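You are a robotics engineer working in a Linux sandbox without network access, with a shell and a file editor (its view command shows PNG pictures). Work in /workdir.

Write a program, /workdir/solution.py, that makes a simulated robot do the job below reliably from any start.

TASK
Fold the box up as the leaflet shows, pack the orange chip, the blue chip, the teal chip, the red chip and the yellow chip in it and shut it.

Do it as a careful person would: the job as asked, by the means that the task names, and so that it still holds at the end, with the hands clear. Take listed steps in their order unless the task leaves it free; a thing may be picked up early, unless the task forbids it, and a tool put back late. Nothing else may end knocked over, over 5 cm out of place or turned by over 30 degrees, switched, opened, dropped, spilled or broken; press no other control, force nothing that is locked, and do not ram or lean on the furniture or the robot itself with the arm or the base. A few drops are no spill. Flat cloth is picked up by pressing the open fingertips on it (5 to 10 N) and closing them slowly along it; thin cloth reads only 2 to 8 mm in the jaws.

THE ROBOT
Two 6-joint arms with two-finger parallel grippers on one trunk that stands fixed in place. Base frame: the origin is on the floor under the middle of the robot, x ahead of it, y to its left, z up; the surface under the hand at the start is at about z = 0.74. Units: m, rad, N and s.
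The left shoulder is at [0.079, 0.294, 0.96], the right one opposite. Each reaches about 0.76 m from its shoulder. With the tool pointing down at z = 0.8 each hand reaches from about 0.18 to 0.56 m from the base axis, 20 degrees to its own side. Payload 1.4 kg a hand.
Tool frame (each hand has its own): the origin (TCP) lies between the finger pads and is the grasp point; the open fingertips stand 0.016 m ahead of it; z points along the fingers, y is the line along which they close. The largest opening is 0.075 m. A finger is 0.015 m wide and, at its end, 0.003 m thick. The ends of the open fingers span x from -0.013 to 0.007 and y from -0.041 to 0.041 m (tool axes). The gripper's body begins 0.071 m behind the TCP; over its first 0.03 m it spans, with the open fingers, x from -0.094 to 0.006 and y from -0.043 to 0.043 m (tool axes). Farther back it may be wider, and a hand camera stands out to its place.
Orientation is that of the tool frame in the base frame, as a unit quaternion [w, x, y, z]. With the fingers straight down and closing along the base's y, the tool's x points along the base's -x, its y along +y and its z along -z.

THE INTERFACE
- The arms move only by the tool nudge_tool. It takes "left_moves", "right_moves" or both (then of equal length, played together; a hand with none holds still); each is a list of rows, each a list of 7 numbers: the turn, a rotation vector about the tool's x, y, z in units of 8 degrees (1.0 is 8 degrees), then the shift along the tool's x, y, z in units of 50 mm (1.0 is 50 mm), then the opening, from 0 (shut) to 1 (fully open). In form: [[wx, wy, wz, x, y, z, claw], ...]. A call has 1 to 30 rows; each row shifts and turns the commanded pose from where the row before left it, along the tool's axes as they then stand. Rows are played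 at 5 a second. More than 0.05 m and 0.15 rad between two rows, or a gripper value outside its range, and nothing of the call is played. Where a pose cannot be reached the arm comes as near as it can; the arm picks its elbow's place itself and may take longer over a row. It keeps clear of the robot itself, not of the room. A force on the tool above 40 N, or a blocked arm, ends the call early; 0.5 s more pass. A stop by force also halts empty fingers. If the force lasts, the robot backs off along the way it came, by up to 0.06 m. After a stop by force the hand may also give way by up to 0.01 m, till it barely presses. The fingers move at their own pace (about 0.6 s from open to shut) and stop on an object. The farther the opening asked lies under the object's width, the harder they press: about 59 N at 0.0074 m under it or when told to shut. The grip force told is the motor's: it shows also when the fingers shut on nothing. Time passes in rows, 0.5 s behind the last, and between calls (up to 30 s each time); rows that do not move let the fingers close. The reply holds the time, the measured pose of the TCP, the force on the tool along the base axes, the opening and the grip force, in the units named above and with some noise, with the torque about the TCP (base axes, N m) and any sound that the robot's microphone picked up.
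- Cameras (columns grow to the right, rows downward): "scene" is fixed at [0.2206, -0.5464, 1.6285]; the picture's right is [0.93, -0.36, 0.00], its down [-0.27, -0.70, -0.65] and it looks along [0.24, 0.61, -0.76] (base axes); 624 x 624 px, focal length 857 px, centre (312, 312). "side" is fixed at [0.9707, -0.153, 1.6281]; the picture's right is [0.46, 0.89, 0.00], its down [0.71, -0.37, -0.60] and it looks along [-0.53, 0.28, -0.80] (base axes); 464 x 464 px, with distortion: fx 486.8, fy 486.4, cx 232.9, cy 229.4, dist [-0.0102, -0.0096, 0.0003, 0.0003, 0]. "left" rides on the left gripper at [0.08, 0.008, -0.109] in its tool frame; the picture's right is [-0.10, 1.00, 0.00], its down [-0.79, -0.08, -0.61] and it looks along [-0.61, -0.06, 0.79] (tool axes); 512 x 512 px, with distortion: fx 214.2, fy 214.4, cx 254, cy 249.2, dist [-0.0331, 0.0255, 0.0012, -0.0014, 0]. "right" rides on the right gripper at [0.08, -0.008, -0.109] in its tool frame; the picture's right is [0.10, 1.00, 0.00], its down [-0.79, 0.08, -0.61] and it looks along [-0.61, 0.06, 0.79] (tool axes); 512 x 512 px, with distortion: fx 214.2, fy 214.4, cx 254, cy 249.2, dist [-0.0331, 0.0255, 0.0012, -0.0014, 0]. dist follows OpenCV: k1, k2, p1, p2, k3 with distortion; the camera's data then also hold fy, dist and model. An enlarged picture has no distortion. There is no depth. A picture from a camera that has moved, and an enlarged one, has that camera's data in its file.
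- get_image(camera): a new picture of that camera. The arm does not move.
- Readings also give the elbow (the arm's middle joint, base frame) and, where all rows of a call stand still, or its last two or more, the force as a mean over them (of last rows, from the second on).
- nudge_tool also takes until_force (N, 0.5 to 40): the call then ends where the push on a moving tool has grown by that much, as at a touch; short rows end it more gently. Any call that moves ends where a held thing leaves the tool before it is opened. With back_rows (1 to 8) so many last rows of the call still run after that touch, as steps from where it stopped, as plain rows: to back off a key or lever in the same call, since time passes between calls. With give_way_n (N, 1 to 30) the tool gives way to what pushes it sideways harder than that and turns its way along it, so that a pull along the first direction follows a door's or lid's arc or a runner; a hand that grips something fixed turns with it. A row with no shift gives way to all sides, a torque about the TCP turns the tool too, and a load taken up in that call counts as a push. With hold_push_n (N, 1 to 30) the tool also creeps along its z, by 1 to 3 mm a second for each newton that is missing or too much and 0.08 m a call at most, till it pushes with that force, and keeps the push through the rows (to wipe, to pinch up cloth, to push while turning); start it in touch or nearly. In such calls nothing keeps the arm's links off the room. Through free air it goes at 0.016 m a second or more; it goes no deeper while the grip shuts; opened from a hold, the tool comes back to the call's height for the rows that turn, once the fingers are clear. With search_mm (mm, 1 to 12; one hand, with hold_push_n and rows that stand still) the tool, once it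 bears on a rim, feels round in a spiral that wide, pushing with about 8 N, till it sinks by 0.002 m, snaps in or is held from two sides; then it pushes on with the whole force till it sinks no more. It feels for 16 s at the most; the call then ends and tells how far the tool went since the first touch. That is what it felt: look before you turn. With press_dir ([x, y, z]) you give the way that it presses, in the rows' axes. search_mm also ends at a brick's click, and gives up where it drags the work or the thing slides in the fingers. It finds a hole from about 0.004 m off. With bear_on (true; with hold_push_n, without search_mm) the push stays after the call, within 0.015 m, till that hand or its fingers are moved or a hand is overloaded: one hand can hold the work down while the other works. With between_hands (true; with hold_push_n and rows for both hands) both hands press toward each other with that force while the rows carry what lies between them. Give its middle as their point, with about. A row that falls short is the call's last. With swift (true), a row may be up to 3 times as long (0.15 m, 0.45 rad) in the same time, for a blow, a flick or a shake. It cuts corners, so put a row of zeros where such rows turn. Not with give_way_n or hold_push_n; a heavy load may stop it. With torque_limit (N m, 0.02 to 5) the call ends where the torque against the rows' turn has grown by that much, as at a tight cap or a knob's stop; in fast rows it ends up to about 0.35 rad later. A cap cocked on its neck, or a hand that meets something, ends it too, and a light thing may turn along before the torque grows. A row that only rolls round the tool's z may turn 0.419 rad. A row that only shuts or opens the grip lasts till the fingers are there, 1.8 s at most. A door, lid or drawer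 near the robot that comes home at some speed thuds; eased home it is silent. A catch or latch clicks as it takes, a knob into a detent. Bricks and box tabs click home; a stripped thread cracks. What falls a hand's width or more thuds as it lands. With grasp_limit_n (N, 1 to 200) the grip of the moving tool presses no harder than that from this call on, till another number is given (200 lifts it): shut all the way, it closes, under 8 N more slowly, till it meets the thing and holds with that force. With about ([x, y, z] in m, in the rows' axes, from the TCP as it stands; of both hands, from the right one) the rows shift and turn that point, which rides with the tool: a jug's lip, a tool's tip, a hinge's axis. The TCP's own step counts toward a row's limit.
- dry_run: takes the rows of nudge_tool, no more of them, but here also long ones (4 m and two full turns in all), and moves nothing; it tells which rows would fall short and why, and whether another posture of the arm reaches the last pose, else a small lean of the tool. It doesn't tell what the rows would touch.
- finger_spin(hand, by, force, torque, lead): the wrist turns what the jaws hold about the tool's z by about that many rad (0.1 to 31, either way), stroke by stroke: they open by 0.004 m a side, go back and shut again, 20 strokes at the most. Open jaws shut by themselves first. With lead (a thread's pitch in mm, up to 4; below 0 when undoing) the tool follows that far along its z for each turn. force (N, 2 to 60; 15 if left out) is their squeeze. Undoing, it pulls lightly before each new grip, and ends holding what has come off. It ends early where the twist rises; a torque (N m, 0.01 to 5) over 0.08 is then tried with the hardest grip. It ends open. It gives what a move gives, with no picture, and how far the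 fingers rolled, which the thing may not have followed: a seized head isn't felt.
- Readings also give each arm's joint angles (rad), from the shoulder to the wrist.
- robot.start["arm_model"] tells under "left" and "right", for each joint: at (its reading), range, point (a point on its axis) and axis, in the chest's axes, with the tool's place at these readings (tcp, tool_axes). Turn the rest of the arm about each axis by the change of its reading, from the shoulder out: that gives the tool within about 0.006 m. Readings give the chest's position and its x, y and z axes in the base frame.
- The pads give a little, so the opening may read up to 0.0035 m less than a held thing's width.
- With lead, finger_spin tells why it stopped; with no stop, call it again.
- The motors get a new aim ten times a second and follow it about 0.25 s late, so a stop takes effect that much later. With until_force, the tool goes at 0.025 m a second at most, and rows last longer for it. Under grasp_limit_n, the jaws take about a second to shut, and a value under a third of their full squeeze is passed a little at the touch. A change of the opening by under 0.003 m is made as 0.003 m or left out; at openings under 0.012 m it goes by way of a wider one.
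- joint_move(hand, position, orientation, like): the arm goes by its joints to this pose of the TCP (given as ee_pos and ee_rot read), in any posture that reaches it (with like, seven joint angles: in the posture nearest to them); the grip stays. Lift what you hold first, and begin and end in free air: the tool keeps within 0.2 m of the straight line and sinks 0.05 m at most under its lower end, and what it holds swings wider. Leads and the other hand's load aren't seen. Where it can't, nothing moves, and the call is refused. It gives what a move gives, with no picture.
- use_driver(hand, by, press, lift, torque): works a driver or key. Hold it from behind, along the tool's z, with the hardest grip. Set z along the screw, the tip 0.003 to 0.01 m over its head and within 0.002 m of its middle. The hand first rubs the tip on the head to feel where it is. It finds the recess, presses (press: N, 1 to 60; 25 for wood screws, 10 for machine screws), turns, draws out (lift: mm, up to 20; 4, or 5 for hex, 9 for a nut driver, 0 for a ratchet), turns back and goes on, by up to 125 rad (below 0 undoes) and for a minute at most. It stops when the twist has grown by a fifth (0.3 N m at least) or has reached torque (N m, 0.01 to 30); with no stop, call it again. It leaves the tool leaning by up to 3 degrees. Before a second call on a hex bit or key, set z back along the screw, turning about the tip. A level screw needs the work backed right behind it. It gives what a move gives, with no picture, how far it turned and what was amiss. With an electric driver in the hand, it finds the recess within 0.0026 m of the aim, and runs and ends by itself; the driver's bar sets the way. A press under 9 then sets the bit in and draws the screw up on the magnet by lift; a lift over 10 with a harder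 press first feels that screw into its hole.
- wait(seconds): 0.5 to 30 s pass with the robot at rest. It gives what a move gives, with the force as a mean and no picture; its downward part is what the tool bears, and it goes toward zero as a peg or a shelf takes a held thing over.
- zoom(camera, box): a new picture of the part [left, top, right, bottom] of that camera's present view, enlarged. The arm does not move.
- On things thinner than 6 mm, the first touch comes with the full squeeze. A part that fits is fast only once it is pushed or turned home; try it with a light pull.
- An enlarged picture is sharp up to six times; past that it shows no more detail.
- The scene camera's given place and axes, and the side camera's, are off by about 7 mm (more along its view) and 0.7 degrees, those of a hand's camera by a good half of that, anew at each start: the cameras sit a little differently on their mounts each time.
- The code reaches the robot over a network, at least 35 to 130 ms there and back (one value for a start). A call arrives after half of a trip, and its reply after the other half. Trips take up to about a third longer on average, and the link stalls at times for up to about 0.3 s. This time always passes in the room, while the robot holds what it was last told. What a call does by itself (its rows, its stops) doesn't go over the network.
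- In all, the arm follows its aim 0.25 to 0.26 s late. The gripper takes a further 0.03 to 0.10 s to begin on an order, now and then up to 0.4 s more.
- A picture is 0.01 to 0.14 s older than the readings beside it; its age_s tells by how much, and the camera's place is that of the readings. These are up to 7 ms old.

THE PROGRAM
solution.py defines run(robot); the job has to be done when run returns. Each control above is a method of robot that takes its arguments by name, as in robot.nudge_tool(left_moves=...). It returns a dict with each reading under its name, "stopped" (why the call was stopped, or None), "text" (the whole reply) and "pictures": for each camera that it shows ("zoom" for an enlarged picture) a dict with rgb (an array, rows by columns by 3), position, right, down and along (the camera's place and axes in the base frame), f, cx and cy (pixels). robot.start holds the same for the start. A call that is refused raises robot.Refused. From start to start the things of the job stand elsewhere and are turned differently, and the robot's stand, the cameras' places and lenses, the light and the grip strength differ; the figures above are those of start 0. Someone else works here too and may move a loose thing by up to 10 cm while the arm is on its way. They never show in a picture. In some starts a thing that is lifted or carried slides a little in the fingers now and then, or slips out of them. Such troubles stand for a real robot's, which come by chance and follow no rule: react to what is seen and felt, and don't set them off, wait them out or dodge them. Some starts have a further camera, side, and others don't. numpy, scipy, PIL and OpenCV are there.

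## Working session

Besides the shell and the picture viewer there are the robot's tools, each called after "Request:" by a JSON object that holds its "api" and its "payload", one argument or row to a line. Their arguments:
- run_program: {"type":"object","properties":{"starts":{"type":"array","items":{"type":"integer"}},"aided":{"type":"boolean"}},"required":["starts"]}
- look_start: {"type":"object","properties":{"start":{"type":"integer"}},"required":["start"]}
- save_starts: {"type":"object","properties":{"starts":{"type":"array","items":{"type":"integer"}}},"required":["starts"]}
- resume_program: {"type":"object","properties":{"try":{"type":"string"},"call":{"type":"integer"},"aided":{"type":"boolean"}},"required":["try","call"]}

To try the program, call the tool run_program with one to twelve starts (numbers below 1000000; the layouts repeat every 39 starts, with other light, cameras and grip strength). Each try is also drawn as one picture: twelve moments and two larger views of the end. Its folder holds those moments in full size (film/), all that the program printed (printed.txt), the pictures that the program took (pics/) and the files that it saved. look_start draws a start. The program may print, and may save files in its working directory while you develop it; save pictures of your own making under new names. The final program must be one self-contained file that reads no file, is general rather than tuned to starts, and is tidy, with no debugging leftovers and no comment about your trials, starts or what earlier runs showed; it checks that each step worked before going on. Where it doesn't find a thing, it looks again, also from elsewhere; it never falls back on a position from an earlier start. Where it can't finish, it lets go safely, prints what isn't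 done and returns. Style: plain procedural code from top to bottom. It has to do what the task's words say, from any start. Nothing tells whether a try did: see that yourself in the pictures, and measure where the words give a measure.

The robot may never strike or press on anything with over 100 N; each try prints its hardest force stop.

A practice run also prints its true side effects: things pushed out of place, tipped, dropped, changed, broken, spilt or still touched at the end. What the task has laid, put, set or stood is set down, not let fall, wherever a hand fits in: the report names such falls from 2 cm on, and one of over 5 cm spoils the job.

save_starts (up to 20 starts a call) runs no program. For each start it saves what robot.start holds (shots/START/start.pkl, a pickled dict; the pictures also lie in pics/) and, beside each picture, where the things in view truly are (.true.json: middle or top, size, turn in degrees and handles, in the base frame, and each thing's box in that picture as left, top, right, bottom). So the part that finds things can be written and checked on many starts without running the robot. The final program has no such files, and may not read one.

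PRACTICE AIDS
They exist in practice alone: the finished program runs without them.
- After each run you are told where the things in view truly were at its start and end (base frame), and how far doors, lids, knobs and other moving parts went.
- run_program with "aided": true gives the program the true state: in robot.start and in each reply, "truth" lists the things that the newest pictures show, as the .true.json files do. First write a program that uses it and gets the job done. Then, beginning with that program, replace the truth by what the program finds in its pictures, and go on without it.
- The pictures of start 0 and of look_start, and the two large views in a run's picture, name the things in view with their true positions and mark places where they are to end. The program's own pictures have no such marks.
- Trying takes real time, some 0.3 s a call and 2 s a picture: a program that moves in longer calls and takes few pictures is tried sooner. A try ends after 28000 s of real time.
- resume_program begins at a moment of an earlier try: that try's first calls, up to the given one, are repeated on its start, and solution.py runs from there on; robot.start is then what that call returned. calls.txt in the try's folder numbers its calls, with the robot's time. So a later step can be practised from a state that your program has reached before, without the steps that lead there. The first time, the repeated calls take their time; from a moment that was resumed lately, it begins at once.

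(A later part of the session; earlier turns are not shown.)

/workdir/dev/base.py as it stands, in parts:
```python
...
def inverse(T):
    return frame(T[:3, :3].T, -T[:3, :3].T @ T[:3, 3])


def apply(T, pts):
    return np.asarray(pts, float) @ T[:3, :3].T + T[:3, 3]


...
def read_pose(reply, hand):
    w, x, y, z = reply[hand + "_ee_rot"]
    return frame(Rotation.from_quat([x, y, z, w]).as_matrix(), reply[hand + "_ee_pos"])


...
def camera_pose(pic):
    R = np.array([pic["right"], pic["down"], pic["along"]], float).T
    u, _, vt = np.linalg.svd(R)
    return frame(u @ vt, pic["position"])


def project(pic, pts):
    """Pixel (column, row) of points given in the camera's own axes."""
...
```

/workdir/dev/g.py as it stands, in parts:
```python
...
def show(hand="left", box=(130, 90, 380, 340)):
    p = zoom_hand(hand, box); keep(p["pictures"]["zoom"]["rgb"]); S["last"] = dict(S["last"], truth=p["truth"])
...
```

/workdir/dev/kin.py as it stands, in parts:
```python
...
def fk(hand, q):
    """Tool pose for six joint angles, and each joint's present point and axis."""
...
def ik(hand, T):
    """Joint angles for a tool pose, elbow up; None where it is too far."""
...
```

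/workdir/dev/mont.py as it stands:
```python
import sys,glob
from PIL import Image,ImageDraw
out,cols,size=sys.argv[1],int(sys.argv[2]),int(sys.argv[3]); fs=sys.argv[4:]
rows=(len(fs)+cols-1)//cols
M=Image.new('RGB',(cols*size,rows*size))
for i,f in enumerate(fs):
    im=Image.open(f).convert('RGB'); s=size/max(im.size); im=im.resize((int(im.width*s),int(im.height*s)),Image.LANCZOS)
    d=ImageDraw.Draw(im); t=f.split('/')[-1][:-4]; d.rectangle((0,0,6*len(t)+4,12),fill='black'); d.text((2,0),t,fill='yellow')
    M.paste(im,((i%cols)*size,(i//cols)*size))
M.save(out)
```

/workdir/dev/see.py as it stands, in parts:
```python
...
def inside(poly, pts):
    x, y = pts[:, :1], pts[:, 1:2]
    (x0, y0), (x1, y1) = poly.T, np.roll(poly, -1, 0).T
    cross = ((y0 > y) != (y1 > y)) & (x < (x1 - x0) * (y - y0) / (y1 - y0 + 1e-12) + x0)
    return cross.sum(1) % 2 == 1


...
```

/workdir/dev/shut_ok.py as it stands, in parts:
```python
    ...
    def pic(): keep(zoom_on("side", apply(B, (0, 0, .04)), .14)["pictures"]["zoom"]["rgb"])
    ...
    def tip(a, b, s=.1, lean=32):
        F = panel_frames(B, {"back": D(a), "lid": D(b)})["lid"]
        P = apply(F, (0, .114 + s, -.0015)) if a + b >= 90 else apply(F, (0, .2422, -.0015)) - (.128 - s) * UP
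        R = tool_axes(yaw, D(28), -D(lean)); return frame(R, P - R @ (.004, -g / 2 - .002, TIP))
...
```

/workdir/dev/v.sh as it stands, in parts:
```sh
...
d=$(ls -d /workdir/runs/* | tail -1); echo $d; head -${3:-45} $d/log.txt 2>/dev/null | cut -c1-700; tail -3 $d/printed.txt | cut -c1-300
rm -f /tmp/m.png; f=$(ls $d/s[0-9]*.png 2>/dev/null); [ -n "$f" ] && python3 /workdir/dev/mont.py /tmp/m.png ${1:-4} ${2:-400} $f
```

```bash
cd /workdir/runs; ls 062_start12 | head; for r in 056 057 058 059 060 061 062; do echo "== $r $(grep -c . ${r}_start12/calls.txt) $(grep -n -i -m1 'resum\|own' ${r}_start12/calls.txt | cut -c1-80)"; done; cat 062_start12/log.txt | cut -c1-200; sed -n '276,376p' 062_start12/calls.txt | awk '{printf "%s:%s:%s ", $1,$2,substr($4,1,4)}'; echo; cat 056_start12/log.txt | cut -c1-130
```

```text
calls.txt
film
film.png
log.txt
pics
printed.txt
solution.py
== 056 331 
== 057 331 
== 058 334 
== 059 343 
== 060 354 
== 061 363 
== 062 375 
in e[-0.2 0.1 -0.1][-0 0 -0.] 89.6 70.4 107.1 267.1 88/g30/G0/N2
10 e[-0.5 -0.2 1.3][-0 -0 -0.] 89.8 69.7 108.4 267.9 88/g10/G10/N0
20 e[-0.5 -0.2 1.5][-0 -0 -0.] 89.9 71.1 109.1 270.1 88/g9/G25/N1
40 e[-0.5 -0.2 1.5][-0 -0 -0.] 89.9 71.1 109.1 270.1 88/g9/G37/N0
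200 e[-0.4 -0.1 1.6][-0 -0 -0.] 89.9 71.1 109.0 270.0 88/g9/G38/N1
20 e[-0.4 -0.1 1.6][-0 -0 -0.] 89.9 71.2 109.0 270.1 88/g9/G37/N1
7 e[-0.2 0  1.7][-0 -0 -0.] 89.9 71.2 109.0 270.1 88/g9/G37/N0
3 e[-0.2 0  1.7][-0 -0 -0.] 89.9 71.2 109.0 270.1 88/g9/G38/N0
open e[-0.1 -0.6 1.6][-0 -0 0.] 89.6 70.4 107.1 267.1 88/g20/G0/N-0
again e[0.4 0.2 4.5][-0 -0 -0.] 90.0 69.8 110.3 270.1 88/g9/G18/N0
10 e[-0.3 0.4 1.6][-0 0 -0.] 89.9 71.6 108.6 270.1 88/g9/G19/N14
   > heard: click, click
20 e[1.4 0.8 3.4][-0 0 -0.] 89.7 81.7 98.8 270.2 89/g9/G20/N26
28 e[3.7 3 7.4][-0 0 0.] 89.8 84.4 96.2 270.4 89/g9/G21/N28
open e[-1.5 0.9 5.8][-0 -0 -0.] 89.7 84.9 94.1 268.7 89/g20/G0/N-1
276:550.1:zoom 277:551.0:join 278:551.8:join 279:552.0:zoom 280:552.8:nudg 281:556.5:nudg 282:557.9:nudg 283:559.5:nudg 284:560.4:nudg 285:563.8:nudg 286:565.5:nudg 287:566.9:nudg 288:568.4:nudg 289:570.0:nudg 290:571.7:nudg 291:575.3:wait 292:577.0:nudg 293:579.0:nudg 294:580.7:nudg 295:581.9:nudg 296:583.2:nudg 297:584.4:nudg 298:585.7:nudg 299:586.9:nudg 300:588.2:nudg 301:588.3:zoom 302:590.4:nudg 303:592.0:nudg 304:593.2:nudg 305:593.4:zoom 306:595.5:nudg 307:597.2:nudg 308:598.9:nudg 309:600.5:nudg 310:600.6:zoom 311:601.9:nudg 312:603.2:nudg 313:604.4:nudg 314:604.5:zoom 315:606.6:nudg 316:607.4:nudg 317:609.0:nudg 318:610.2:nudg 319:612.2:nudg 320:612.4:zoom 321:613.2:join 322:614.1:join 323:614.9:nudg 324:616.4:nudg 325:617.6:nudg 326:619.5:nudg 327:621.3:nudg 328:622.5:nudg 329:624.7:nudg 330:626.1:nudg 331:627.4:nudg 332:627.5:zoom 333:629.0:nudg 334:629.1:zoom 335:630.0:join 336:631.0:join 337:632.2:nudg 338:633.1:nudg 339:636.4:nudg 340:638.3:nudg 341:639.1:nudg 342:639.2:zoom 343:640.1:nudg 344:642.0:nudg 345:643.0:nudg 346:643.1:zoom 347:644.4:nudg 348:645.7:nudg 349:646.9:nudg 350:648.2:nudg 351:649.4:nudg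 352:650.7:nudg 353:650.8:zoom 354:651.9:nudg 355:652.7:join 356:653.5:join 357:654.4:nudg 358:655.7:nudg 359:656.8:nudg 360:658.0:nudg 361:658.1:zoom 362:661.0:nudg 363:662.5:nudg 364:663.9:nudg 365:665.4:nudg 366:666.8:nudg 367:668.3:nudg 368:669.7:nudg 369:671.4:nudg 370:672.4:nudg 371:674.5:nudg 372:675.7:nudg 373:677.0:nudg 374:678.2:nudg 375:679.7:nudg 
anchor 559.5s err [-0.9 -1.7 -0.6] [-1. -0. -0.] F [-1.  2. 17.] gap 0.0 34.9  Lfrontear=86 Lside=81 Rfrontear=75 Rside=79 box [0.
up [11. 27.] O [14. 26.] I [-23.  79.] F [ 3. -4.] 63 72 1 86 81 81 2.9
up [ 7. 29.] O [10. 28.] I [-26.  82.] F [ 4. -3.] 70 71 1 86 84 81 2.1
close [ 7. 29.] O [ 5. 31.] I [-27.  82.] F [ 1. -5.] 80 68 1 89 95 81 2.1
close [ 7. 29.] O [ 3. 33.] I [-25.  79.] F [ 1. -3.] 83 66 1 93 99 81 0.8
close [ 7. 29.] O [ 2. 34.] I [-23.  74.] F [-0. -2.] 85 65 1 96 101 81 0.8
press [ 7. 29.] O [ 2. 28.] I [-26.  64.] F [-1. -3.] 84 67 1 93 98 82 0.2
press [ 8. 29.] O [ 3. 27.] I [-28.  55.] F [-4. -4.] 83 80 3 95 100 85 1.2
press [ 8. 29.] O [ 6. 27.] I [-29.  51.] F [-4. -3.] 83 88 4 95 99 87 0.9
press [ 8. 29.] O [ 9. 28.] I [-26.  46.] F [-2.  1.] 79 97 5 91 93 90 0.4
210 [ 7. 27.] O [ 7. 30.] I [-26.  44.] F [1. 6.] 80 96 8 91 93 90 0.1
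210 [ 7. 25.] O [ 4. 31.] I [-28.  42.] F [ 2. 10.] 81 91 19 93 94 91 2.5
210 [ 6. 23.] O [ 4. 29.] I [-27.  37.] F [ 3. 13.] 84 88 29 95 96 92 7.0
   > stopped in row 3 (right hand): the held thing left the tool; the commanded pose is now the measured one
240 [ 5. 21.] O [ 3. 16.] I [-25.  21.] F [-2.  3.] 88 98 44 90 90 90 3.4
   > stopped in row 2 (right hand): the held thing left the tool; the commanded pose is now the measured one
240 [ 5. 18.] O [ 4. 16.] I [-21.  20.] F [-2.  2.] 88 98 52 90 90 90 2.1
240 [ 4. 16.] O [ 4. 16.] I [-18.  18.] F [-3.  1.] 88 98 57 90 90 90 2.0
270 [ 3. 14.] O [ 3. 16.] I [-17.  17.] F [-2.  2.] 89 97 61 90 90 90 19.6
270 [ 2. 12.] O [-1. 18.] I [-20.  19.] F [-2.  4.] 89 96 63 90 90 90 50.3
squeeze 616.3s err [1.2 6.3 5.6] [ 2. -0. -0.] F [ 1.  1. 11.] gap 19.1 32.5  frontwall=89 innerwall=64 Lfrontear=90 Lside=90 Rfro
free 619.9s err [  6.7 -15.1 -10.2] [-5. -3. -0.] F [-1. -1. -2.] gap 50.2 0.0  frontwall=51 innerwall=34 Lfrontear=87 Lside=82 Rf
```

```bash
cd /workdir/dev; python3 - <<'E'
import pickle, json, glob
exec(open('base.py').read()); exec(open('kin.py').read())
zs=[];es=[];ch=[];P=[]
for n in range(40):
    st=pickle.load(open(f'/workdir/shots/{n}/start.pkl','rb'))
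    for h in ('left','right'):
        q=np.array(st[h+'_joint angles'])[[0,1,3,4,5,6]]; T=fk(h,q)[0]; R=read_pose(st,h); es.append(np.linalg.norm(T[:3,3]-R[:3,3])); P.append(np.r_[R[:3,3],R[:3,2],q[5]])
    ch.append(st['chest position'])
    for f in glob.glob(f'/workdir/shots/{n}/pics/*scene.true.json'):
        t=json.load(open(f)); t=t if isinstance(t,list) else t['things']
        zs+= [x['centre'][2] for x in t if x['name']=='box']
print(set(zs),len(zs),max(es),np.ptp(ch,0)); P=np.array(P); print(P[::2].min(0).round(2),P[::2].max(0).round(2),P[1::2].min(0).round(2),P[1::2].max(0).round(2),sep='\n')
print({k:(v.shape if hasattr(v,'shape') else v) for k,v in st['pictures']['left'].items()}); print(st.keys())
import collections; print(collections.Counter(x['name'] for n in range(40) for f in glob.glob(f'/workdir/shots/{n}/pics/*scene.true.json') for x in (lambda t:t if isinstance(t,list) else t['things'])(json.load(open(f))) if not x['name'].startswith('box ')))
E
ls /workdir/runs/077_start12/pics | tail -3; cat $(ls /workdir/runs/077_start12/pics/*.json | tail -3 | head -1) | head -c 700
```

```text
{0.741} 40 0.5237816006371044 [0.0004 0.0004 0.0005]
[ 0.26  0.01  0.95 -0.   -0.01 -1.    0.02]
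[ 0.36  0.29  1.02  0.01  0.01 -1.    0.84]
[ 0.26 -0.56  0.95 -0.01 -0.01 -1.   -0.74]
[ 0.38 -0.04  1.02  0.01  0.01 -1.    0.78]
{'position': (3,), 'right': (3,), 'down': (3,), 'along': (3,), 'f': 214.2, 'cx': 254.0, 'cy': 249.2, 'fy': 214.4, 'dist': (5,), 'model': 'radial', 'age_s': 0.018, 'rgb': (512, 512, 3)}
dict_keys(['stopped', 'text', 'time', 'left_ee_pos', 'left_ee_rot', 'left_contact_force', 'left_moment', 'left_finger_gap', 'left_grip_force', 'left_joint angles', 'left_elbow', 'right_ee_pos', 'right_ee_rot', 'right_contact_force', 'right_moment', 'right_finger_gap', 'right_grip_force', 'right_joint angles', 'right_elbow', 'chest position', 'chest axes', 'pictures', 'arm_model'])
Counter({'box': 40, 'orange chip': 40, 'blue chip': 40, 'teal chip': 40, 'red chip': 40, 'yellow chip': 40, 'chip board': 26, 'blue work shorts': 15, 'yellow cloth': 10})
836_zoom.png
837_zoom.json
837_zoom.png
{"position": [0.8638, 0.2416, 1.5952], "right": [-0.3618, 0.9322, 0.0], "down": [0.7709, 0.2992, -0.5623], "along": [-0.5242, -0.2035, -0.8269], "f": 5791.7, "cx": -382.9, "cy": 179.6, "age_s": 0.113}
```

```bash
cd /workdir/dev; python3 - <<'E'
import pickle, json, glob
exec(open('base.py').read()); exec(open('kin.py').read())
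for n in range(40):
    st=pickle.load(open(f'/workdir/shots/{n}/start.pkl','rb'))
    for h in ('left','right'):
        q=np.array(st[h+'_joint angles'])[[0,1,3,4,5,6]]; T=fk(h,q)[0]; R=read_pose(st,h); e=np.linalg.norm(T[:3,3]-R[:3,3])
        if n<3 or e>.003 and n<8: print(n,h,e.round(4),q,ik(h,R).round(3))
E
cd ../runs; for r in 057 058 059 060 061 062; do echo "== $r"; awk '/^def run/{p=1} p' ${r}_start12/solution.py | grep -v "^ *$" | grep -v "R = turn\|return C @\|def rep\|def pose\|T = inverse(C)\|log(tag" | cut -c1-260; done; cat 059_start12/log.txt 060_start12/log.txt 061_start12/log.txt | cut -c1-110
```

```text
0 left 0.0004 [0.328 0.302 1.58  1.253 1.576 0.319] [0.328 0.301 1.58  1.254 1.577 0.32 ]
0 right 0.2562 [-0.447  0.091  1.728  1.328  1.578 -0.436] [0.446 0.089 1.729 1.326 1.563 0.436]
1 left 0.0003 [0.588 0.356 1.508 1.269 1.573 0.579] [0.589 0.357 1.508 1.269 1.574 0.581]
1 right 0.5038 [-0.716  0.428  1.41   1.297  1.578 -0.705] [0.715 0.427 1.41  1.297 1.565 0.705]
2 left 0.0006 [0.309 0.274 1.614 1.244 1.564 0.3  ] [0.309 0.273 1.616 1.244 1.565 0.301]
2 right 0.2884 [-0.51   0.08   1.688  1.368  1.578 -0.499] [0.509 0.082 1.687 1.369 1.564 0.499]
3 right 0.327 [-0.595  0.068  1.667  1.401  1.578 -0.586] [0.594 0.068 1.667 1.402 1.564 0.588]
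4 right 0.1344 [0.215 0.154 1.48  1.501 1.562 0.206] [-0.215  0.152  1.481  1.5    1.579 -0.207]
5 right 0.2473 [0.349 0.333 1.536 1.265 1.566 0.34 ] [-0.351  0.334  1.536  1.265  1.574 -0.343]
6 right 0.3266 [-0.599  0.077  1.728  1.347  1.573 -0.588] [0.599 0.075 1.729 1.347 1.57  0.591]
7 right 0.2852 [-0.508  0.079  1.737  1.333  1.58  -0.501] [0.507 0.077 1.739 1.332 1.561 0.499]
== 057
def run(robot):
    setup(robot); B = box(); h = "right"; C = crease(B, 0, -.069, -90); s = best_side(C, h)
    move("left", lifted(true_pose("left"), -.012))
    rep("0"); show("left", (40, 40, 470, 470))
    move(h, [pose(.002, .016, -3, .02)] * 3, 0, grasp_limit_n=10); rep("a"); show("left", (40, 40, 470, 470))
    for cam in ("side", "scene"): keep(zoom_on(cam, C[:3, 3], .11)["pictures"]["zoom"]["rgb"])
    for psi in (-7, -11, -15):
        move(h, [pose(.002, .016, psi, S["last"][h + "_finger_gap"])] * 3, 0, grasp_limit_n=10); rep(psi)
== 058
def run(robot):
    setup(robot); B = box(); h = "right"; C = crease(B, 0, -.069, -90); s = best_side(C, h)
    move("left", lifted(true_pose("left"), -.012))
    g = .022
    move(h, [pose(.004, .009, 3, g)] * 3, g); rep("low")
    for psi in (3, -2, -7, -12, 2, -4, -10):
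        move(h, [pose(.003, .009, psi, S["last"][h + "_finger_gap"])] * 3, 0, grasp_limit_n=40); rep(psi); log(S["last"]["left_finger_gap"], S["last"]["right_finger_gap"], [l for l in S["last"]["text"].split("\n") if "click" in l])
    show("left", (40, 40, 470, 470))
    move(h, [pose(.003, .009, 0, .012)] * 3, .03, grasp_limit_n=200); rep("open"); show("left", (40, 40, 470, 470))
== 059
def run(robot):
    setup(robot); B = box(); h = "right"; C = crease(B, 0, -.069, -90); s = best_side(C, h)
    hover(h, true_pose(h), None, .1); hover("left", true_pose("left"), None, .12); move("left", frame(tool_axes(0), (.33, .45, .9)))
    peek(C[:3, 3]); rep("free")
    R = tool_axes(yaw_of(C) + s * math.pi / 2, D(20)); P = apply(C, (-.004, 0, .0485))
    T = frame(R, P - R @ (.005, 0, TIP)); hover(h, T, 0); settle(h, lifted(T, .006)); show(h)
    for N in (0, 5, 10, 15, 20, 25):
        move(h, [T] * 3, 0, (N * UP, (.005, 0, TIP))); rep(N)
    show(h); move(h, lifted(T, .03)); rep("up"); log(list(S["last"].keys())); log(S["last"]["text"][:600])
== 060
def run(robot):
    setup(robot); B = box(); h = "left"; C = crease(B, 0, -.069, -90); s = best_side(C, h)
    hover("right", true_pose("right"), None, .1); move("right", frame(tool_axes(0), (.33, -.2, .9))); hover("left", true_pose("left"), None, .12)
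    peek(C[:3, 3]); rep("free")
    R = tool_axes(yaw_of(C) + s * math.pi / 2, D(0)); P = apply(C, (-.004, 0, .0485))
    T = frame(R, P - R @ (.005, 0, TIP)); hover(h, T, 0); settle(h, lifted(T, .006)); show(h)
    for N in (0, 5, 10, 15, 20, 25):
        move(h, [T] * 3, 0, (N * UP, (.005, 0, TIP))); rep(N)
    show(h); move(h, lifted(T, .03)); rep("up"); log(list(S["last"].keys())); log(S["last"]["text"][:600])
== 061
def run(robot):
    setup(robot); B = box(); h = "left"
    look_at(h, apply(B, (.053, -.061, .002)), .03, yaw_of(B) - D(75), D(0), .21)
    see_at(h, apply(B, (-.053, -.061, .002)), .03)
    see_at(h, apply(B, (0, -.061, .02)), .12)
== 062
def run(robot):
    setup(robot); B = box(); h = "left"; C = crease(B, 0, -.069, -90); s = best_side(C, h)
        a = [angle(n) for n in ("front wall", "wall top", "inner wall")]
    hover(h, pose(-.003, .015, 0), .03); settle(h, pose(-.003, .06, 0)); move(h, [pose(-.003, .012, 0)] * 2); peek(C[:3, 3]); rep("in")
    for G in (10, 20, 40, 200, 20, 7, 3):
        move(h, [pose(-.003, .012, 0)] * 4, 0, grasp_limit_n=G); rep(G)
    move(h, [pose(-.003, .012, 0)] * 4, .02); rep("open")
    move(h, [pose(-.003, .025, 0)] * 2); move(h, [pose(-.003, .025, 0)] * 4, 0, grasp_limit_n=14); rep("again")
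    for N in (10, 20, 28):
        move(h, [pose(-.003, .022, 0)] * 3, 0, (N * UP, (.005, 0, TIP))); rep(N)
    move(h, [pose(-.003, .02, 0)] * 4, .02); rep("open")
free e[-0.3 0.2 2.7][ 0 -0 0.] 89.7 69.9 108.3 89.6 nan 88.3 [-0.3, -0.9, -1.1] None
free e[-1.5 1  0.9][-0 -0 0.] 89.7 70.0 108.1 89.6 nan 88.3 [-0.1, 0.3, -1.6] None
0 e[-0.5 -1 -0.5][ 0 0 -0.] 89.7 70.0 108.1 89.6 nan 88.3 [-1.4, 0.1, 1.0] None
5 e[-0.6 -1  0.7][ 0 -0 0.] 89.7 70.2 107.8 89.6 nan 88.3 [3.8, -1.7, 8.7] None
10 e[-0.6 -0.6 1.1][ 0 0 -0.] 89.7 70.3 107.6 89.6 nan 88.3 [-1.4, -0.5, 15.7] None
15 e[ 0 -0.6 1.2][ 0 0 -0.] 89.6 70.5 107.3 89.6 nan 88.3 [2.4, -0.4, 22.3] None
20 e[1.7 0.1 1.8][ 0 1 -0.] 89.6 70.7 107.1 89.6 nan 88.3 [0.6, -0.2, 27.3] None
25 e[3.2 0.5 3.7][ 0 1 -0.] 89.6 70.8 106.8 89.6 nan 88.3 [2.6, 0.6, 28.9] None
up e[-3.5 -2.3 5.7][ 0 -1 -0.] 89.6 70.4 107.1 89.6 nan 88.3 [0.4, 0.0, -1.8] None
['stopped', 'text', 'time', 'left_ee_pos', 'left_ee_rot', 'left_contact_force', 'left_moment', 'left_finger_ga
time: 651.9
left_ee_pos: [0.3782, 0.1678, 0.8309]
left_ee_rot: [0.005, -0.199, 0.98, 0.026]
left_contact_force: [0.4, 0.0, -1.8]
left_moment: [-0.05, -0.06, -0.04]
left_finger_gap: 0.0
left_grip_force: 35.0
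left_joint angles: [0.333, 0.541, 0.0, 1.74, 0.876, 1.621, 0.735]
left_elbow: [0.2072, 0.249, 1.186]
right_ee_pos: [0.3293, -0.2011, 0.9022]
right_ee_rot: [-0.01, 0.004, 1.0, 0.017]
right_contact_force: [0.8, 0.0, -1.1]
right_moment: [-0.02, -0.03, -0.01]
right_finger_gap: 0.0302
right_grip_force: 0.0
right_joint angles: [0.286, 0.267, 0.0, 1.838, 1.047, 1.532, 0.293]
right_elbow: [0.1459, cat: 061_start12/log.txt: No such file or directory
```

```bash
cd /workdir/dev; cat > top.py <<'E'
import pickle, json, glob
exec(open('/workdir/dev/base.py').read()); exec(open('/workdir/dev/kin.py').read())
def top(pic, res=.004, z=.74):
    xs=np.arange(.75,.1,-res); ys=np.arange(.7,-.55,-res)
    P=np.stack([*np.meshgrid(xs,ys,indexing='ij'),np.full((len(xs),len(ys)),z)],-1)
    uv=project(pic,apply(inverse(camera_pose(pic)),P)).astype(np.float32)
    return cv2.remap(pic['rgb'],uv[...,0],uv[...,1],cv2.INTER_LINEAR)
if __name__=='__main__':
    ims=[]
    for n in range(39):
        st=pickle.load(open(f'/workdir/shots/{n}/start.pkl','rb')); out=None
        for c in ('left','right','scene','side'):
            if c not in st['pictures']: continue
            im=top(st['pictures'][c],.005); w=(im[...,0].astype(int)-im[...,2])>25
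            out=im if out is None else np.where((w|(out.sum(2)==0))[...,None],im,out)
        out=np.ascontiguousarray(out); r=int((.75-.30)/.005); cv2.line(out,(0,r),(250,r),(0,255,0),1); cv2.putText(out,str(n),(2,12),0,.45,(255,255,255),1); ims.append(out)
    ims+= [ims[0]*0]*3
    cv2.imwrite('/tmp/m.png',np.vstack([np.hstack(ims[i:i+6]) for i in range(0,42,6)])[...,::-1])
E
python3 top.py
```

```text
(no output)
```

View /tmp/m.png

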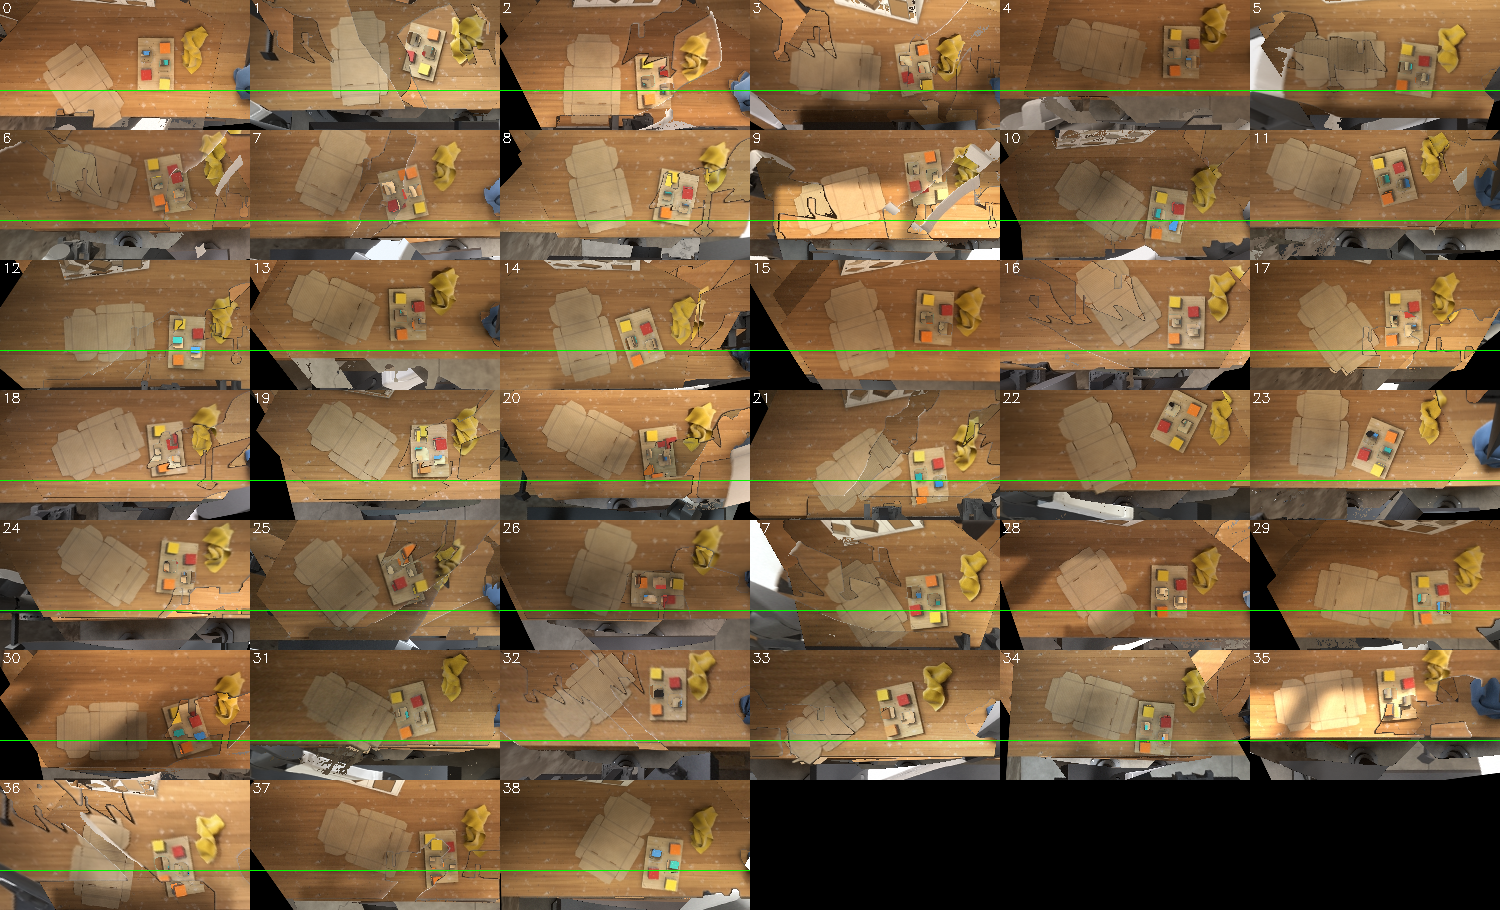

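```bash
mkdir -p /workdir/src; cd /workdir/src; cat > a_geom.py <<'E'
"""Fold a roll-end mailer from its flat blank, pack five chips in it and shut it.

Poses are 4x4 matrices in the base frame; lengths are in m and angles in rad unless they pass through D().
The box's own frame has x to its right, y toward the lid and its origin in the middle of its floor.
"""
import math
import re

import cv2
import numpy as np
from scipy.optimize import least_squares
from scipy.spatial.transform import Rotation

D = math.radians
UP = np.array([0.0, 0.0, 1.0])
TABLE = 0.74
CARD = 0.003
TIP = 0.016
OPEN = 0.075


class Blocked(Exception):
    """A move was out of reach or ended early."""


class Stuck(Exception):
    """A step did not work, also when it was tried again."""


# ---------------------------------------------------------------- geometry

def unit(v):
    v = np.asarray(v, float)
    return v / np.linalg.norm(v)


def wrap(angle):
    return (angle + math.pi) % (2 * math.pi) - math.pi


def turn(vec):
    return cv2.Rodrigues(np.asarray(vec, float))[0]


def turn_of(R):
    return Rotation.from_matrix(R).as_rotvec()


def frame(R=np.eye(3), p=(0, 0, 0)):
    T = np.eye(4)
    T[:3, :3], T[:3, 3] = R, p
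    return T


def inverse(T):
    return frame(T[:3, :3].T, -T[:3, :3].T @ T[:3, 3])


def apply(T, points):
    return np.asarray(points, float) @ T[:3, :3].T + T[:3, 3]


def twist(x):
    return frame(turn(x[:3]), x[3:6])


def twist_of(T):
    return np.r_[turn_of(T[:3, :3]), T[:3, 3]]


def shifted(T, v):
    return frame(T[:3, :3], T[:3, 3] + v)


def lifted(T, dz):
    return shifted(T, dz * UP)


def hinge(point, axis, angle):
    R = turn(np.asarray(axis, float) * angle)
    return frame(R, point - R @ point)


def flat_pose(x, y, yaw, z=TABLE + CARD / 2):
    return frame(turn(UP * yaw), (x, y, z))


def yaw_of(T):
    return math.atan2(T[1, 0], T[0, 0])


def tool_axes(heading, pitch=0.0, lean=0.0):
    """Fingers down with the camera looking toward heading; pitch swings the tips that way, lean to its left."""
    return turn(UP * heading) @ turn([lean, 0, 0]) @ turn([0, -pitch, 0]) @ np.diag([-1.0, 1, -1])


def tip_at(point, R, tip=(0.004, 0, TIP)):
    """The tool pose with axes R that has the given point of the tool at point."""
    return frame(R, point - R @ tip)


# ---------------------------------------------------------------- the blank

def make_panels():
    """name: (parent, point on the crease, crease axis, outline), for the flat blank."""
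    def whole(half):
        return half + [(-x, y) for x, y in half[::-1]]

    def own(s, points):
        return [(s * x, y) for x, y in points][::s]

    panels = {
        "floor": (None, (0, 0), (1, 0), whole([(96.5, -69), (96.5, 69)])),
        "front wall": ("floor", (0, -69), (-1, 0), whole([(97.9, -114.2), (97.9, -76), (96.5, -69)])),
        "wall top": ("front wall", (0, -114.2), (-1, 0), whole([(93.3, -120.9), (93.6, -114.2)])),
        "inner wall": ("wall top", (0, -120.9), (-1, 0),
                       whole([(35.2, -162.5), (37, -165.5), (68.8, -165.5), (70.6, -162.5), (90.9, -162.5), (93.3, -120.9)])),
        "back wall": ("floor", (0, 69), (1, 0), whole([(96.5, 69), (96.5, 114)])),
        "lid": ("back wall", (0, 114), (1, 0), whole([(92.5, 114), (92.5, 242.2)])),
        "flap": ("lid", (0, 242.2), (1, 0), whole([(87.3, 242.2), (75.8, 278.8)])),
    }
    for tag, s in (("right", 1), ("left", -1)):
        panels[tag + " side"] = ("floor", (s * 96.5, 0), (0, -s),
                                 own(s, [(96.5, -65.8), (141.5, -65.8), (141.5, 65.8), (96.5, 65.8)]))
        panels[tag + " front ear"] = (tag + " side", (s * 119.6, -65.6), (-1, 0),
                                      own(s, [(99.8, -123.4), (129.4, -123.4), (139.4, -103.8), (139.4, -65.6), (99.8, -65.6)]))
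        panels[tag + " back ear"] = (tag + " side", (s * 119.6, 65.6), (1, 0),
                                     own(s, [(99.8, 65.6), (139.6, 65.6), (139.6, 98.1), (129.6, 117.9), (99.8, 117.9)]))
        panels[tag + " wing"] = ("lid", (s * 92.3, 190), (0, -s),
                                 own(s, [(92.3, 120.2), (99, 121.7), (106.5, 127), (114.1, 135), (129.3, 162.1), (129.3, 221.1), (92.3, 235.5)]))
    return {name: (parent, np.r_[point, 0] / 1000, np.r_[axis, 0.0], np.array(outline) / 1000)
            for name, (parent, point, axis, outline) in panels.items()}


PANELS = make_panels()
NAMES = list(PANELS)
OUTLINE = np.array([(x, y, 0) for panel in PANELS.values() for x, y in panel[3]])
MIDDLE = np.array([0, 0.057, 0])
BOX = {"pose": None, "angles": dict.fromkeys(NAMES[1:], 0.0)}


def panel_frames(pose, angles):
    """For each panel, the map from flat-blank coordinates to the frame that pose is given in; angles in degrees."""
    frames = {}
    for name, (parent, point, axis, _) in PANELS.items():
        frames[name] = pose if parent is None else frames[parent] @ hinge(point, axis, D(angles.get(name, 0)))
    return frames


def crease_frame(name, pose):
    """A frame on the table at this panel's crease, with x pointing out over the panel."""
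    _, point, axis, _ = PANELS[name]
    return pose @ frame(turn(UP * math.atan2(axis[0], -axis[1])), point)
E
cat > b_arm.py <<'E'
# ---------------------------------------------------------------- the arms

SHOULDER = {"left": np.array([0.06, 0.3, 0.96]), "right": np.array([0.06, -0.3, 0.96])}
LOW = np.array([-2.55, -1.5, 0.12, -1.52, 0.06, -2.04])
HIGH = np.array([2.55, 2.03, 3.03, 1.52, 3.08, 2.04])
# An arm at the joint angles HOME, from its shoulder: a point on each axis with that axis, and the tool.
HOME = np.array([0, 0, 1, 1, 1, 0]) * math.pi / 2
JOINTS = np.array([[[0, 0, 0], [0, 0, -1]], [[0.02, 0, 0], [0, 1, 0]], [[0.02, 0, 0.264], [0, 1, 0]],
                   [[0.265, 0, 0.324], [0, 1, 0]], [[0.265, 0, 0.25], [1, 0, 0]], [[0.265, 0, 0.25], [0, 0, 1]]])
TOOL = frame(np.diag([-1.0, 1, -1]), (0.221, 0, 0.0837))
# Give per N m of each joint: of its motor, which the readings show, and of its gear, which they do not.
SOFT = np.array([0.0038, 0.0035, 0.005, 0.06, 0.057, 0.1])
SAG = np.radians([0, 0.04, 0.1, 0.6, 0.4, 0])
PARK = {"left": frame(tool_axes(0.6, 0.4), (0.33, 0.52, 0.95)), "right": frame(tool_axes(0, 0.4), (0.36, -0.3, 0.95))}
NOW = {}
ARMS = {}


def fk(hand, q):
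    """The tool pose for six joint angles, and each joint's point and axis."""
    T, joints = frame(p=SHOULDER[hand]), []
    for (point, axis), angle in zip(JOINTS, q - HOME):
        joints.append((apply(T, point), T[:3, :3] @ axis))
        T = T @ hinge(point, axis, angle)
    return T @ TOOL, joints


def ik(hand, T):
    """Joint angles for a tool pose, elbow up; None where it is too far."""
    w = apply(T, (-0.044, 0, -0.1663)) - SHOULDER[hand]
    azimuth = math.atan2(w[1], w[0])
    R = turn(UP * -azimuth) @ T[:3, :3]
    pitch, lean = math.atan2(R[0, 2], -R[2, 2]), math.asin(np.clip(R[1, 2], -1, 1))
    x, z = math.hypot(w[0], w[1]) - 0.02 - 0.074 * math.sin(pitch), w[2] + 0.074 * math.cos(pitch)
    upper, fore, kink = 0.264, math.hypot(0.245, 0.06), math.atan2(0.06, 0.245)
    c = (x * x + z * z - upper ** 2 - fore ** 2) / (2 * upper * fore)
    if abs(c) >= 1:
        return None
    bend = math.acos(c)
    shoulder = math.atan2(x, z) - math.atan2(fore * math.sin(bend), upper + fore * math.cos(bend))
    rest = turn([-lean, 0, 0]) @ turn([0, pitch, 0]) @ R
    return np.array([-azimuth, shoulder, bend + kink, math.pi - pitch - shoulder - bend - kink, math.pi / 2 + lean,
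                     math.atan2(-rest[0, 1], rest[1, 1])])


def sag(T, joints):
    """How far the arm's own weight bends its gears."""
    points, axes = np.array(joints).transpose(1, 0, 2)
    masses = [(1.47, (points[1] + points[2]) / 2, 2), (0.98, (points[2] + points[3]) / 2, 3), (0.87, points[4], 4),
              (0.7, apply(T, (-0.04, 0, -0.1)), 6)]
    levers = np.array([sum(kg * (p - points[j]) for kg, p, borne_by in masses if j < borne_by) for j in range(6)])
    return -9.81 * SAG * (axes[:, 0] * levers[:, 1] - axes[:, 1] * levers[:, 0])


def margin(hand, T):
    """How far, in rad, the pose lies inside the joints' ranges."""
    q = ik(hand, T)
    return -9 if q is None else min((q - LOW).min(), (HIGH - q).min())


def radial(hand, point):
    return math.atan2(*(point - SHOULDER[hand])[1::-1])


def radius(hand, point):
    return np.linalg.norm((point - SHOULDER[hand])[:2])


def read_pose(hand):
    w, x, y, z = NOW["reply"][hand + "_ee_rot"]
    return frame(Rotation.from_quat([x, y, z, w]).as_matrix(), NOW["reply"][hand + "_ee_pos"])


def read_gap(hand):
    return NOW["reply"][hand + "_finger_gap"]


def read_grip(hand):
    return NOW["reply"][hand + "_grip_force"]


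def true_pose(hand):
    """Where the tool really is, by its readings, the calibration and the load that the motors show."""
    arm = ARMS[hand]
    q = ik(hand, read_pose(hand))
    bent = SAG / SOFT * (q - ik(hand, arm["aim"]) + arm["bias"])
    return arm["shift"] @ fk(hand, q + arm["offsets"] + sag(*fk(hand, q)) + bent)[0]


def aim_for(hand, T, load=None):
    """The command that puts the real tool at T while it bears load: (force on the tool, its point in the tool)."""
    arm = ARMS[hand]
    q = ik(hand, inverse(arm["shift"]) @ T)
    if q is not None:
        pose, joints = fk(hand, q)
        q = q - arm["offsets"] - sag(pose, joints) + arm["trim"]
        if load is not None:
            q -= (SOFT + SAG) * [np.cross(apply(pose, load[1]) - point, load[0]) @ axis for point, axis in joints]
    if q is None or (q < LOW).any() or (q > HIGH).any() or ik(hand, fk(hand, q)[0]) is None:
        raise Blocked(f"the {hand} hand cannot reach {T[:3, 3].round(2)}")
    return fk(hand, q)[0]


def between(hand, a, b, step, swing):
    """Poses from a to b on a straight line, turning the way the joints would."""
    qa, qb = ik(hand, a), ik(hand, b)
    n = max(1, math.ceil(np.linalg.norm(b[:3, 3] - a[:3, 3]) / step), math.ceil(np.linalg.norm(turn_of(a[:3, :3].T @ b[:3, :3])) / swing))
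    if n > 3:
        n = max(n, math.ceil(abs(qb - qa).max() / swing))
    while True:
        poses = [frame(fk(hand, qa + (qb - qa) * t)[0][:3, :3], a[:3, 3] + (b[:3, 3] - a[:3, 3]) * t) for t in np.arange(1, n + 1) / n]
        if all(np.linalg.norm(turn_of(p[:3, :3].T @ q[:3, :3])) < 0.148 for p, q in zip([a] + poses, poses)):
            return poses
        n += 1


def rows_for(start, path):
    rows = []
    for pose, gap in path:
        d = twist_of(inverse(start) @ pose)
        rows.append([*map(float, d[:3] / D(8)), *map(float, d[3:] / 0.05), float(np.clip(gap / OPEN, 0, 1))])
        start = pose
    return rows


def move(hand, poses, gap=None, load=None, step=0.03, swing=0.12, holding=False, **options):
    """Take the real tool through poses; gap and load hold for all of them or are given for each."""
    arm = ARMS[hand]
    poses = [poses] if isinstance(poses, np.ndarray) else poses
    gaps = np.broadcast_to(arm["gap"] if gap is None else gap, len(poses))
    loads = load if isinstance(load, list) else [load] * len(poses)
    path, last, last_gap = [], arm["aim"], gaps[0]
    for pose, gap, load in zip(poses, gaps, loads):
        part = between(hand, last, aim_for(hand, pose, load), step, swing)
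        path += zip(part, np.linspace(last_gap, gap, len(part) + 1)[1:])
        last, last_gap = part[-1], gap
    slips = 0
    while path:
        reply = NOW["reply"] = NOW["robot"].nudge_tool(**{hand + "_moves": rows_for(arm["aim"], path[:30])}, **options)
        NOW["clicks"] += reply["text"].count("click")
        arm["aim"], arm["gap"] = path[:30][-1]
        stopped = reply["stopped"] or ("out of reach" if "out of reach" in reply["text"] else "")
        if not stopped:
            path = path[30:]
            continue
        arm["aim"] = read_pose(hand)
        slips += 1
        # Card that slides between the fingers ends a call too, which matters only when something is carried.
        if holding or slips > 8 or "held thing" not in stopped:
            arm["gap"] = min(read_gap(hand), OPEN) if read_grip(hand) < 15 else 0
            raise Blocked(stopped)
        row = re.search(r"row (\d+)", stopped)
        path = path[min(int(row[1]) if row else 30, len(path)) - 1:]
        path = [(pose, path[0][1]) for pose in between(hand, arm["aim"], path[0][0], step, swing)] + path[1:]


def can_go(hand, poses):
    """Whether the hand gets through these poses within its reach and clear of the robot."""
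    try:
        aims = [ARMS[hand]["aim"]] + [aim_for(hand, T) for T in poses]
    except Blocked:
        return False
    path = [(pose, OPEN) for a, b in zip(aims, aims[1:]) for pose in between(hand, a, b, 0.05, 0.14)[::-3][::-1]]
    try:
        return "short" not in NOW["robot"].dry_run(**{hand + "_moves": rows_for(aims[0], path)})["text"]
    except NOW["robot"].Refused:
        return False


def settle(hand, T, gap=None, **options):
    """Go to T in free air and trim away the error that the joints' friction leaves."""
    arm = ARMS[hand]
    arm["trim"] = arm["bias"]
    move(hand, [T] * 2, gap, **options)
    arm["trim"] = np.clip(ik(hand, arm["aim"]) - ik(hand, read_pose(hand)), -0.03, 0.03)
    arm["bias"] = 0.7 * arm["bias"] + 0.3 * arm["trim"]


def correct(hand, T, gain):
    """Trim the next commands by a share of the way that is still missing to T."""
    arm = ARMS[hand]
    error = ik(hand, inverse(arm["shift"]) @ T) - ik(hand, inverse(arm["shift"]) @ true_pose(hand))
    most = np.array([0.02, 0.02, 0.025, 0.12, 0.12, 0.05])
    arm["trim"] = np.clip(arm["trim"] + gain * error, -most, most)


def rise(hand, height=0.085):
    """Go straight up until the fingertips are this high above the table, tipping the hand out where reach asks for it."""
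    T = true_pose(hand)
    dz = TABLE + TIP + height - T[2, 3]
    if dz > 0.003:
        axis = np.cross(T[:3, 3] - SHOULDER[hand], UP)
        tipped = [lifted(frame(turn(unit(axis) * a) @ T[:3, :3], T[:3, 3]), dz) for a in (0, 0.15, 0.3, 0.45)]
        move(hand, next((U for U in tipped if margin(hand, U) > 0.1), tipped[0]))


def hover(hand, T, gap=None, height=0.085):
    """Rise to the travelling height and go over T."""
    rise(hand, height)
    move(hand, lifted(T, max(0, TABLE + TIP + height - T[2, 3])), gap)


def park(hand, height=0.12):
    rise(hand, height)
    move(hand, PARK[hand])


def let_go(hand):
    """Open the fingers, take the load off the hand and lift it."""
    ARMS[hand]["trim"] = ARMS[hand]["bias"]
    for _ in range(3):
        try:
            move(hand, [lifted(true_pose(hand), 0.003)] * 2, min(read_gap(hand) + 0.014, OPEN), grasp_limit_n=200)
            return rise(hand)
        except Blocked:
            continue


def wait(seconds):
    NOW["reply"] = NOW["robot"].wait(seconds=seconds)
E
cat > d_fold.py <<'E'
# ---------------------------------------------------------------- moving the box

def land(hand, T, gap, load, wide=np.zeros(3)):
    """Come down on T, from the side by wide, and build up the load."""
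    hover(hand, shifted(T, wide), gap)
    if wide.any():
        move(hand, lifted(shifted(T, wide), 0.012), step=0.02)
    settle(hand, lifted(T, 0.007))
    move(hand, [lifted(T, -0.001)] * 2 + [T] * 3, load=[None] * 2 + [(load[0] * k, load[1]) for k in (0.5, 1, 1)])


def slide(goal):
    """Drag the flat blank to goal under two fingertips."""
    way = (goal[:3, 3] - BOX["pose"][:3, 3]) * 1.1
    spots = apply(BOX["pose"], [(x, y, CARD / 2) for x in (-0.04, 0, 0.04) for y in (-0.02, 0.02, 0.17)])
    start = min(spots, key=lambda p: max(abs(radius("left", p + k * way) - 0.38) + 3 * max(0, 0.33 - (p + k * way)[0]) for k in (0, 1)))
    far = max(radius("left", start), radius("left", start + way))
    R = tool_axes(radial("left", start + way / 2), max(0, far - 0.41) * 4)
    path = [tip_at(start + t * way, R) for t in np.linspace(0, 1, 6)]
    press, drag = (12 * UP, (0.004, 0, TIP)), (12 * UP - 4.8 * unit(way), (0.004, 0, TIP))
    land("left", path[0], 0.06, press)
    move("left", path + path[-1:], load=drag, step=0.012, swing=0.06)
    move("left", [path[-1], lifted(path[-1], 0.05)])


def carry(goal):
    """Take the box by a raised side as far toward goal as one grip allows."""
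    start = BOX["pose"]
    a, b, swing = apply(start, MIDDLE), apply(goal, MIDDLE), wrap(yaw_of(goal) - yaw_of(start))
    grips = [frame(turn([0, s * D(90 - BOX["angles"][side]), 0]), (s * 0.0965, 0, 0)) @ frame(tool_axes(heading), (0, 0, 0.034))
             for s, side in ((1, "right side"), (-1, "left side")) if BOX["angles"][side] > 55 for heading in (D(90), D(-90))]
    if not grips:
        raise Stuck("no side stands up to carry the box by")
    for share in (1, 0.7, 0.5, 0.3):
        end = b if share == 1 else np.array([0.41, 0.35, b[2]])
        stops = [frame(turn(UP * (yaw_of(start) + swing * share * t)), a + (end - a) * t) @ frame(p=-MIDDLE)
                 for t in np.linspace(0, 1, max(3, int(abs(swing * share) / 0.2) + 1))]
        for pitch in (0, 15, -15, 30, -30):
            tilted = [grip @ frame(turn([0, D(pitch), 0])) for grip in grips]
            fit = [min(min(margin("left", lifted(stop @ grip, 0.05)), 0.4) - 0.08
                       - 3 * max(0, 0.25 - radius("left", (stop @ grip)[:3, 3])) for stop in stops) for grip in tilted]
            if max(fit) > 0:
                break
        if max(fit) > 0:
            break
    grip = tilted[int(np.argmax(fit))]
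    hover("left", start @ grip, 0.04)
    settle("left", lifted(start @ grip, 0.04))
    move("left", start @ grip)
    move("left", [start @ grip] * 3, 0, grasp_limit_n=20)
    if read_gap("left") > 0.0007:
        move("left", [lifted(stop @ grip, 0.004) for stop in stops] + [stops[-1] @ grip] * 2, step=0.015, swing=0.08)
        BOX["pose"] = stops[-1]
    move("left", [BOX["pose"] @ grip] * 2, 0.04, grasp_limit_n=200)


def bring(station, near=0.015, square=7, how=carry):
    """Put the box at station, (x, y, degrees), unless it is near enough to it."""
    goal = flat_pose(*station[:2], D(station[2]))
    for _ in range(7):
        error = inverse(goal) @ BOX["pose"]
        if np.linalg.norm(error[:3, 3]) < near and (how is slide or abs(yaw_of(error)) < D(square)):
            return
        attempt(how, goal)
        look()
    raise Stuck("the box could not be moved into reach")


def attempt(step, *args, **options):
    """Run a step; if a move in it is stopped, free the hands so that the caller can look and try again."""
    try:
        return step(*args, **options)
    except Blocked:
        for hand in ("right", "left"):
            if true_pose(hand)[2, 3] < TABLE + 0.13:
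                let_go(hand)
        return None


# ---------------------------------------------------------------- folding one crease with one hand

def facing(hand, crease):
    """+1 or -1: the way along the crease in which the hand's camera looks away from the shoulder."""
    return 1 if math.sin(radial(hand, crease[:3, 3]) - yaw_of(crease)) > 0 else -1


def astride(crease, side, inset, roll, gap, dz=0.0):
    """Jaws across the crease: one fingertip on the card, inset inside it, and the hand rolled inward about that tip."""
    R = turn([0, -roll, 0]) @ tool_axes(side * math.pi / 2)
    middle = np.array([gap / 2 * math.cos(roll) - inset, 0, CARD / 2 + dz + gap / 2 * math.sin(roll)])
    return crease @ frame(R, middle - R[:, 2] * TIP)


def inner_load(side, gap, force, share=1.0):
    return force * UP, (0.004, side * gap * (share - 0.5), TIP)


def unhand(crease, side, inset, roll, force):
    """Open the jaws about the inner fingertip, so that the panel springs back slowly, and lift the hand."""
    gaps = np.linspace(read_gap("left"), OPEN, 5)[1:]
    move("left", [astride(crease, side, inset, roll, gap) for gap in gaps]
         + [astride(crease, side, inset, roll * k, OPEN, dz) for k, dz in ((0.5, 0.008), (0, 0.03), (0, 0.085))],
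         [*gaps, OPEN, OPEN, OPEN],
         [inner_load(side, gap, force * k) for gap, k in zip(gaps, (0.8, 0.6, 0.4, 0.2))] + [None] * 3, grasp_limit_n=200)


def roll_up(name, length, goal, hold):
    """One pass at a crease: one fingertip holds the card down while the other lifts the panel's edge by a roll of the hand.

    Once the panel stands clear of the finger, the jaws shut and bend it to goal degrees. Tells whether they did.
    """
    crease, angle = crease_frame(name, BOX["pose"]), D(max(BOX["angles"][name], 0))
    side, force, steep = facing("left", crease), 14, angle > D(55)
    span, height = max(length * math.cos(angle), 0) + CARD / 2 * math.sin(angle), length * math.sin(angle)
    flat, low = height < 0.002, height < 0.008
    inset = min(0.066 - span, 0.018 if flat else length + 0.006 if steep else 0.03)
    gap = min(inset + span + (0.007 if low else 0.014), OPEN)
    level, squeeze = -CARD / gap, 7.9 if height < 0.015 else 6
    both = inner_load(side, gap, force, 0.55 if low else 0.8)
    land("left", astride(crease, side, inset, level, gap), gap, both, crease[:3, 0] * (0 if flat else 0.01))
    gaps = np.linspace(gap, inset + span - (0.005 if low else 0.003), 4)[1:]
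    move("left", [astride(crease, side, inset - low * max(inset + span - g, 0), level, g) for g in gaps], gaps, both,
         **({} if low else {"grasp_limit_n": squeeze}))
    inset = np.clip(read_gap("left") - span, inset - 0.006, inset)
    depth = height - (span + inset) * math.sin(level)

    def width(roll):
        return inset * math.cos(roll) + math.sqrt(max(length ** 2 - (depth + inset * math.sin(roll)) ** 2, (0.6 * length) ** 2))

    def firm(roll):
        return force * (1 + 0.5 * math.sin(roll))

    top = D(24 if flat else 22 if steep else 35 if height < 0.018 else 40)
    if low:
        move("left", [astride(crease, side, inset, level, width(level))] * 3, width(level) - 0.006, both, grasp_limit_n=squeeze)
    rolls = np.r_[level, np.linspace(level + D(2), top, int((top - level) / (0.07 if low else 0.1)) + 1)]
    move("left", [astride(crease, side, inset, r, width(r)) for r in rolls], [width(r) - 0.006 for r in rolls],
         [both] + [inner_load(side, width(r), firm(r)) for r in rolls[1:]], swing=0.145, grasp_limit_n=squeeze)
    gap = read_gap("left")
    free = depth + inset * math.sin(top) > 0.7 * length and read_grip("left") < 3.5 and gap > width(top) - 0.01
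    if free:
        left = D(goal) - top
        end = min(gap, (inset * math.sin(D(goal)) + 0.0025) / math.sin(left) if left > math.pi / 2
                  else inset * math.cos(top) + length * math.cos(left))
        gaps = np.r_[np.linspace(gap, end, max(int((gap - end) / 0.0032), 1) + 1)[1:], end]
        move("left", [astride(crease, side, inset, top, g) for g in gaps], gaps, [inner_load(side, g, firm(top)) for g in gaps],
             grasp_limit_n=10)
        wait(hold)
    unhand(crease, side, inset, top, firm(top))
    return free


def curl(name, length, want, goal, station):
    """Bend a panel past its place, pass by pass, until it springs back to no less than want degrees."""
    for _ in range(14):
        if BOX["angles"][name] >= want:
            return
        bring(station, 0.03, 14, carry if max(BOX["angles"]["left side"], BOX["angles"]["right side"]) > 55 else slide)
        if BOX["angles"][name] < 55:
            attempt(roll_up, name, length, min(goal, 135), 3 if want > 80 else 15)
        elif attempt(roll_up, name, length, goal, 15):
            goal = min(goal + 6, 160)
        look(name)
    if BOX["angles"][name] < want - 3:
        raise Stuck(f"the {name} does not stay folded")


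def first_side():
    """The side that is easiest to fold with the blank turned as it lies, and where to drag the blank for it."""
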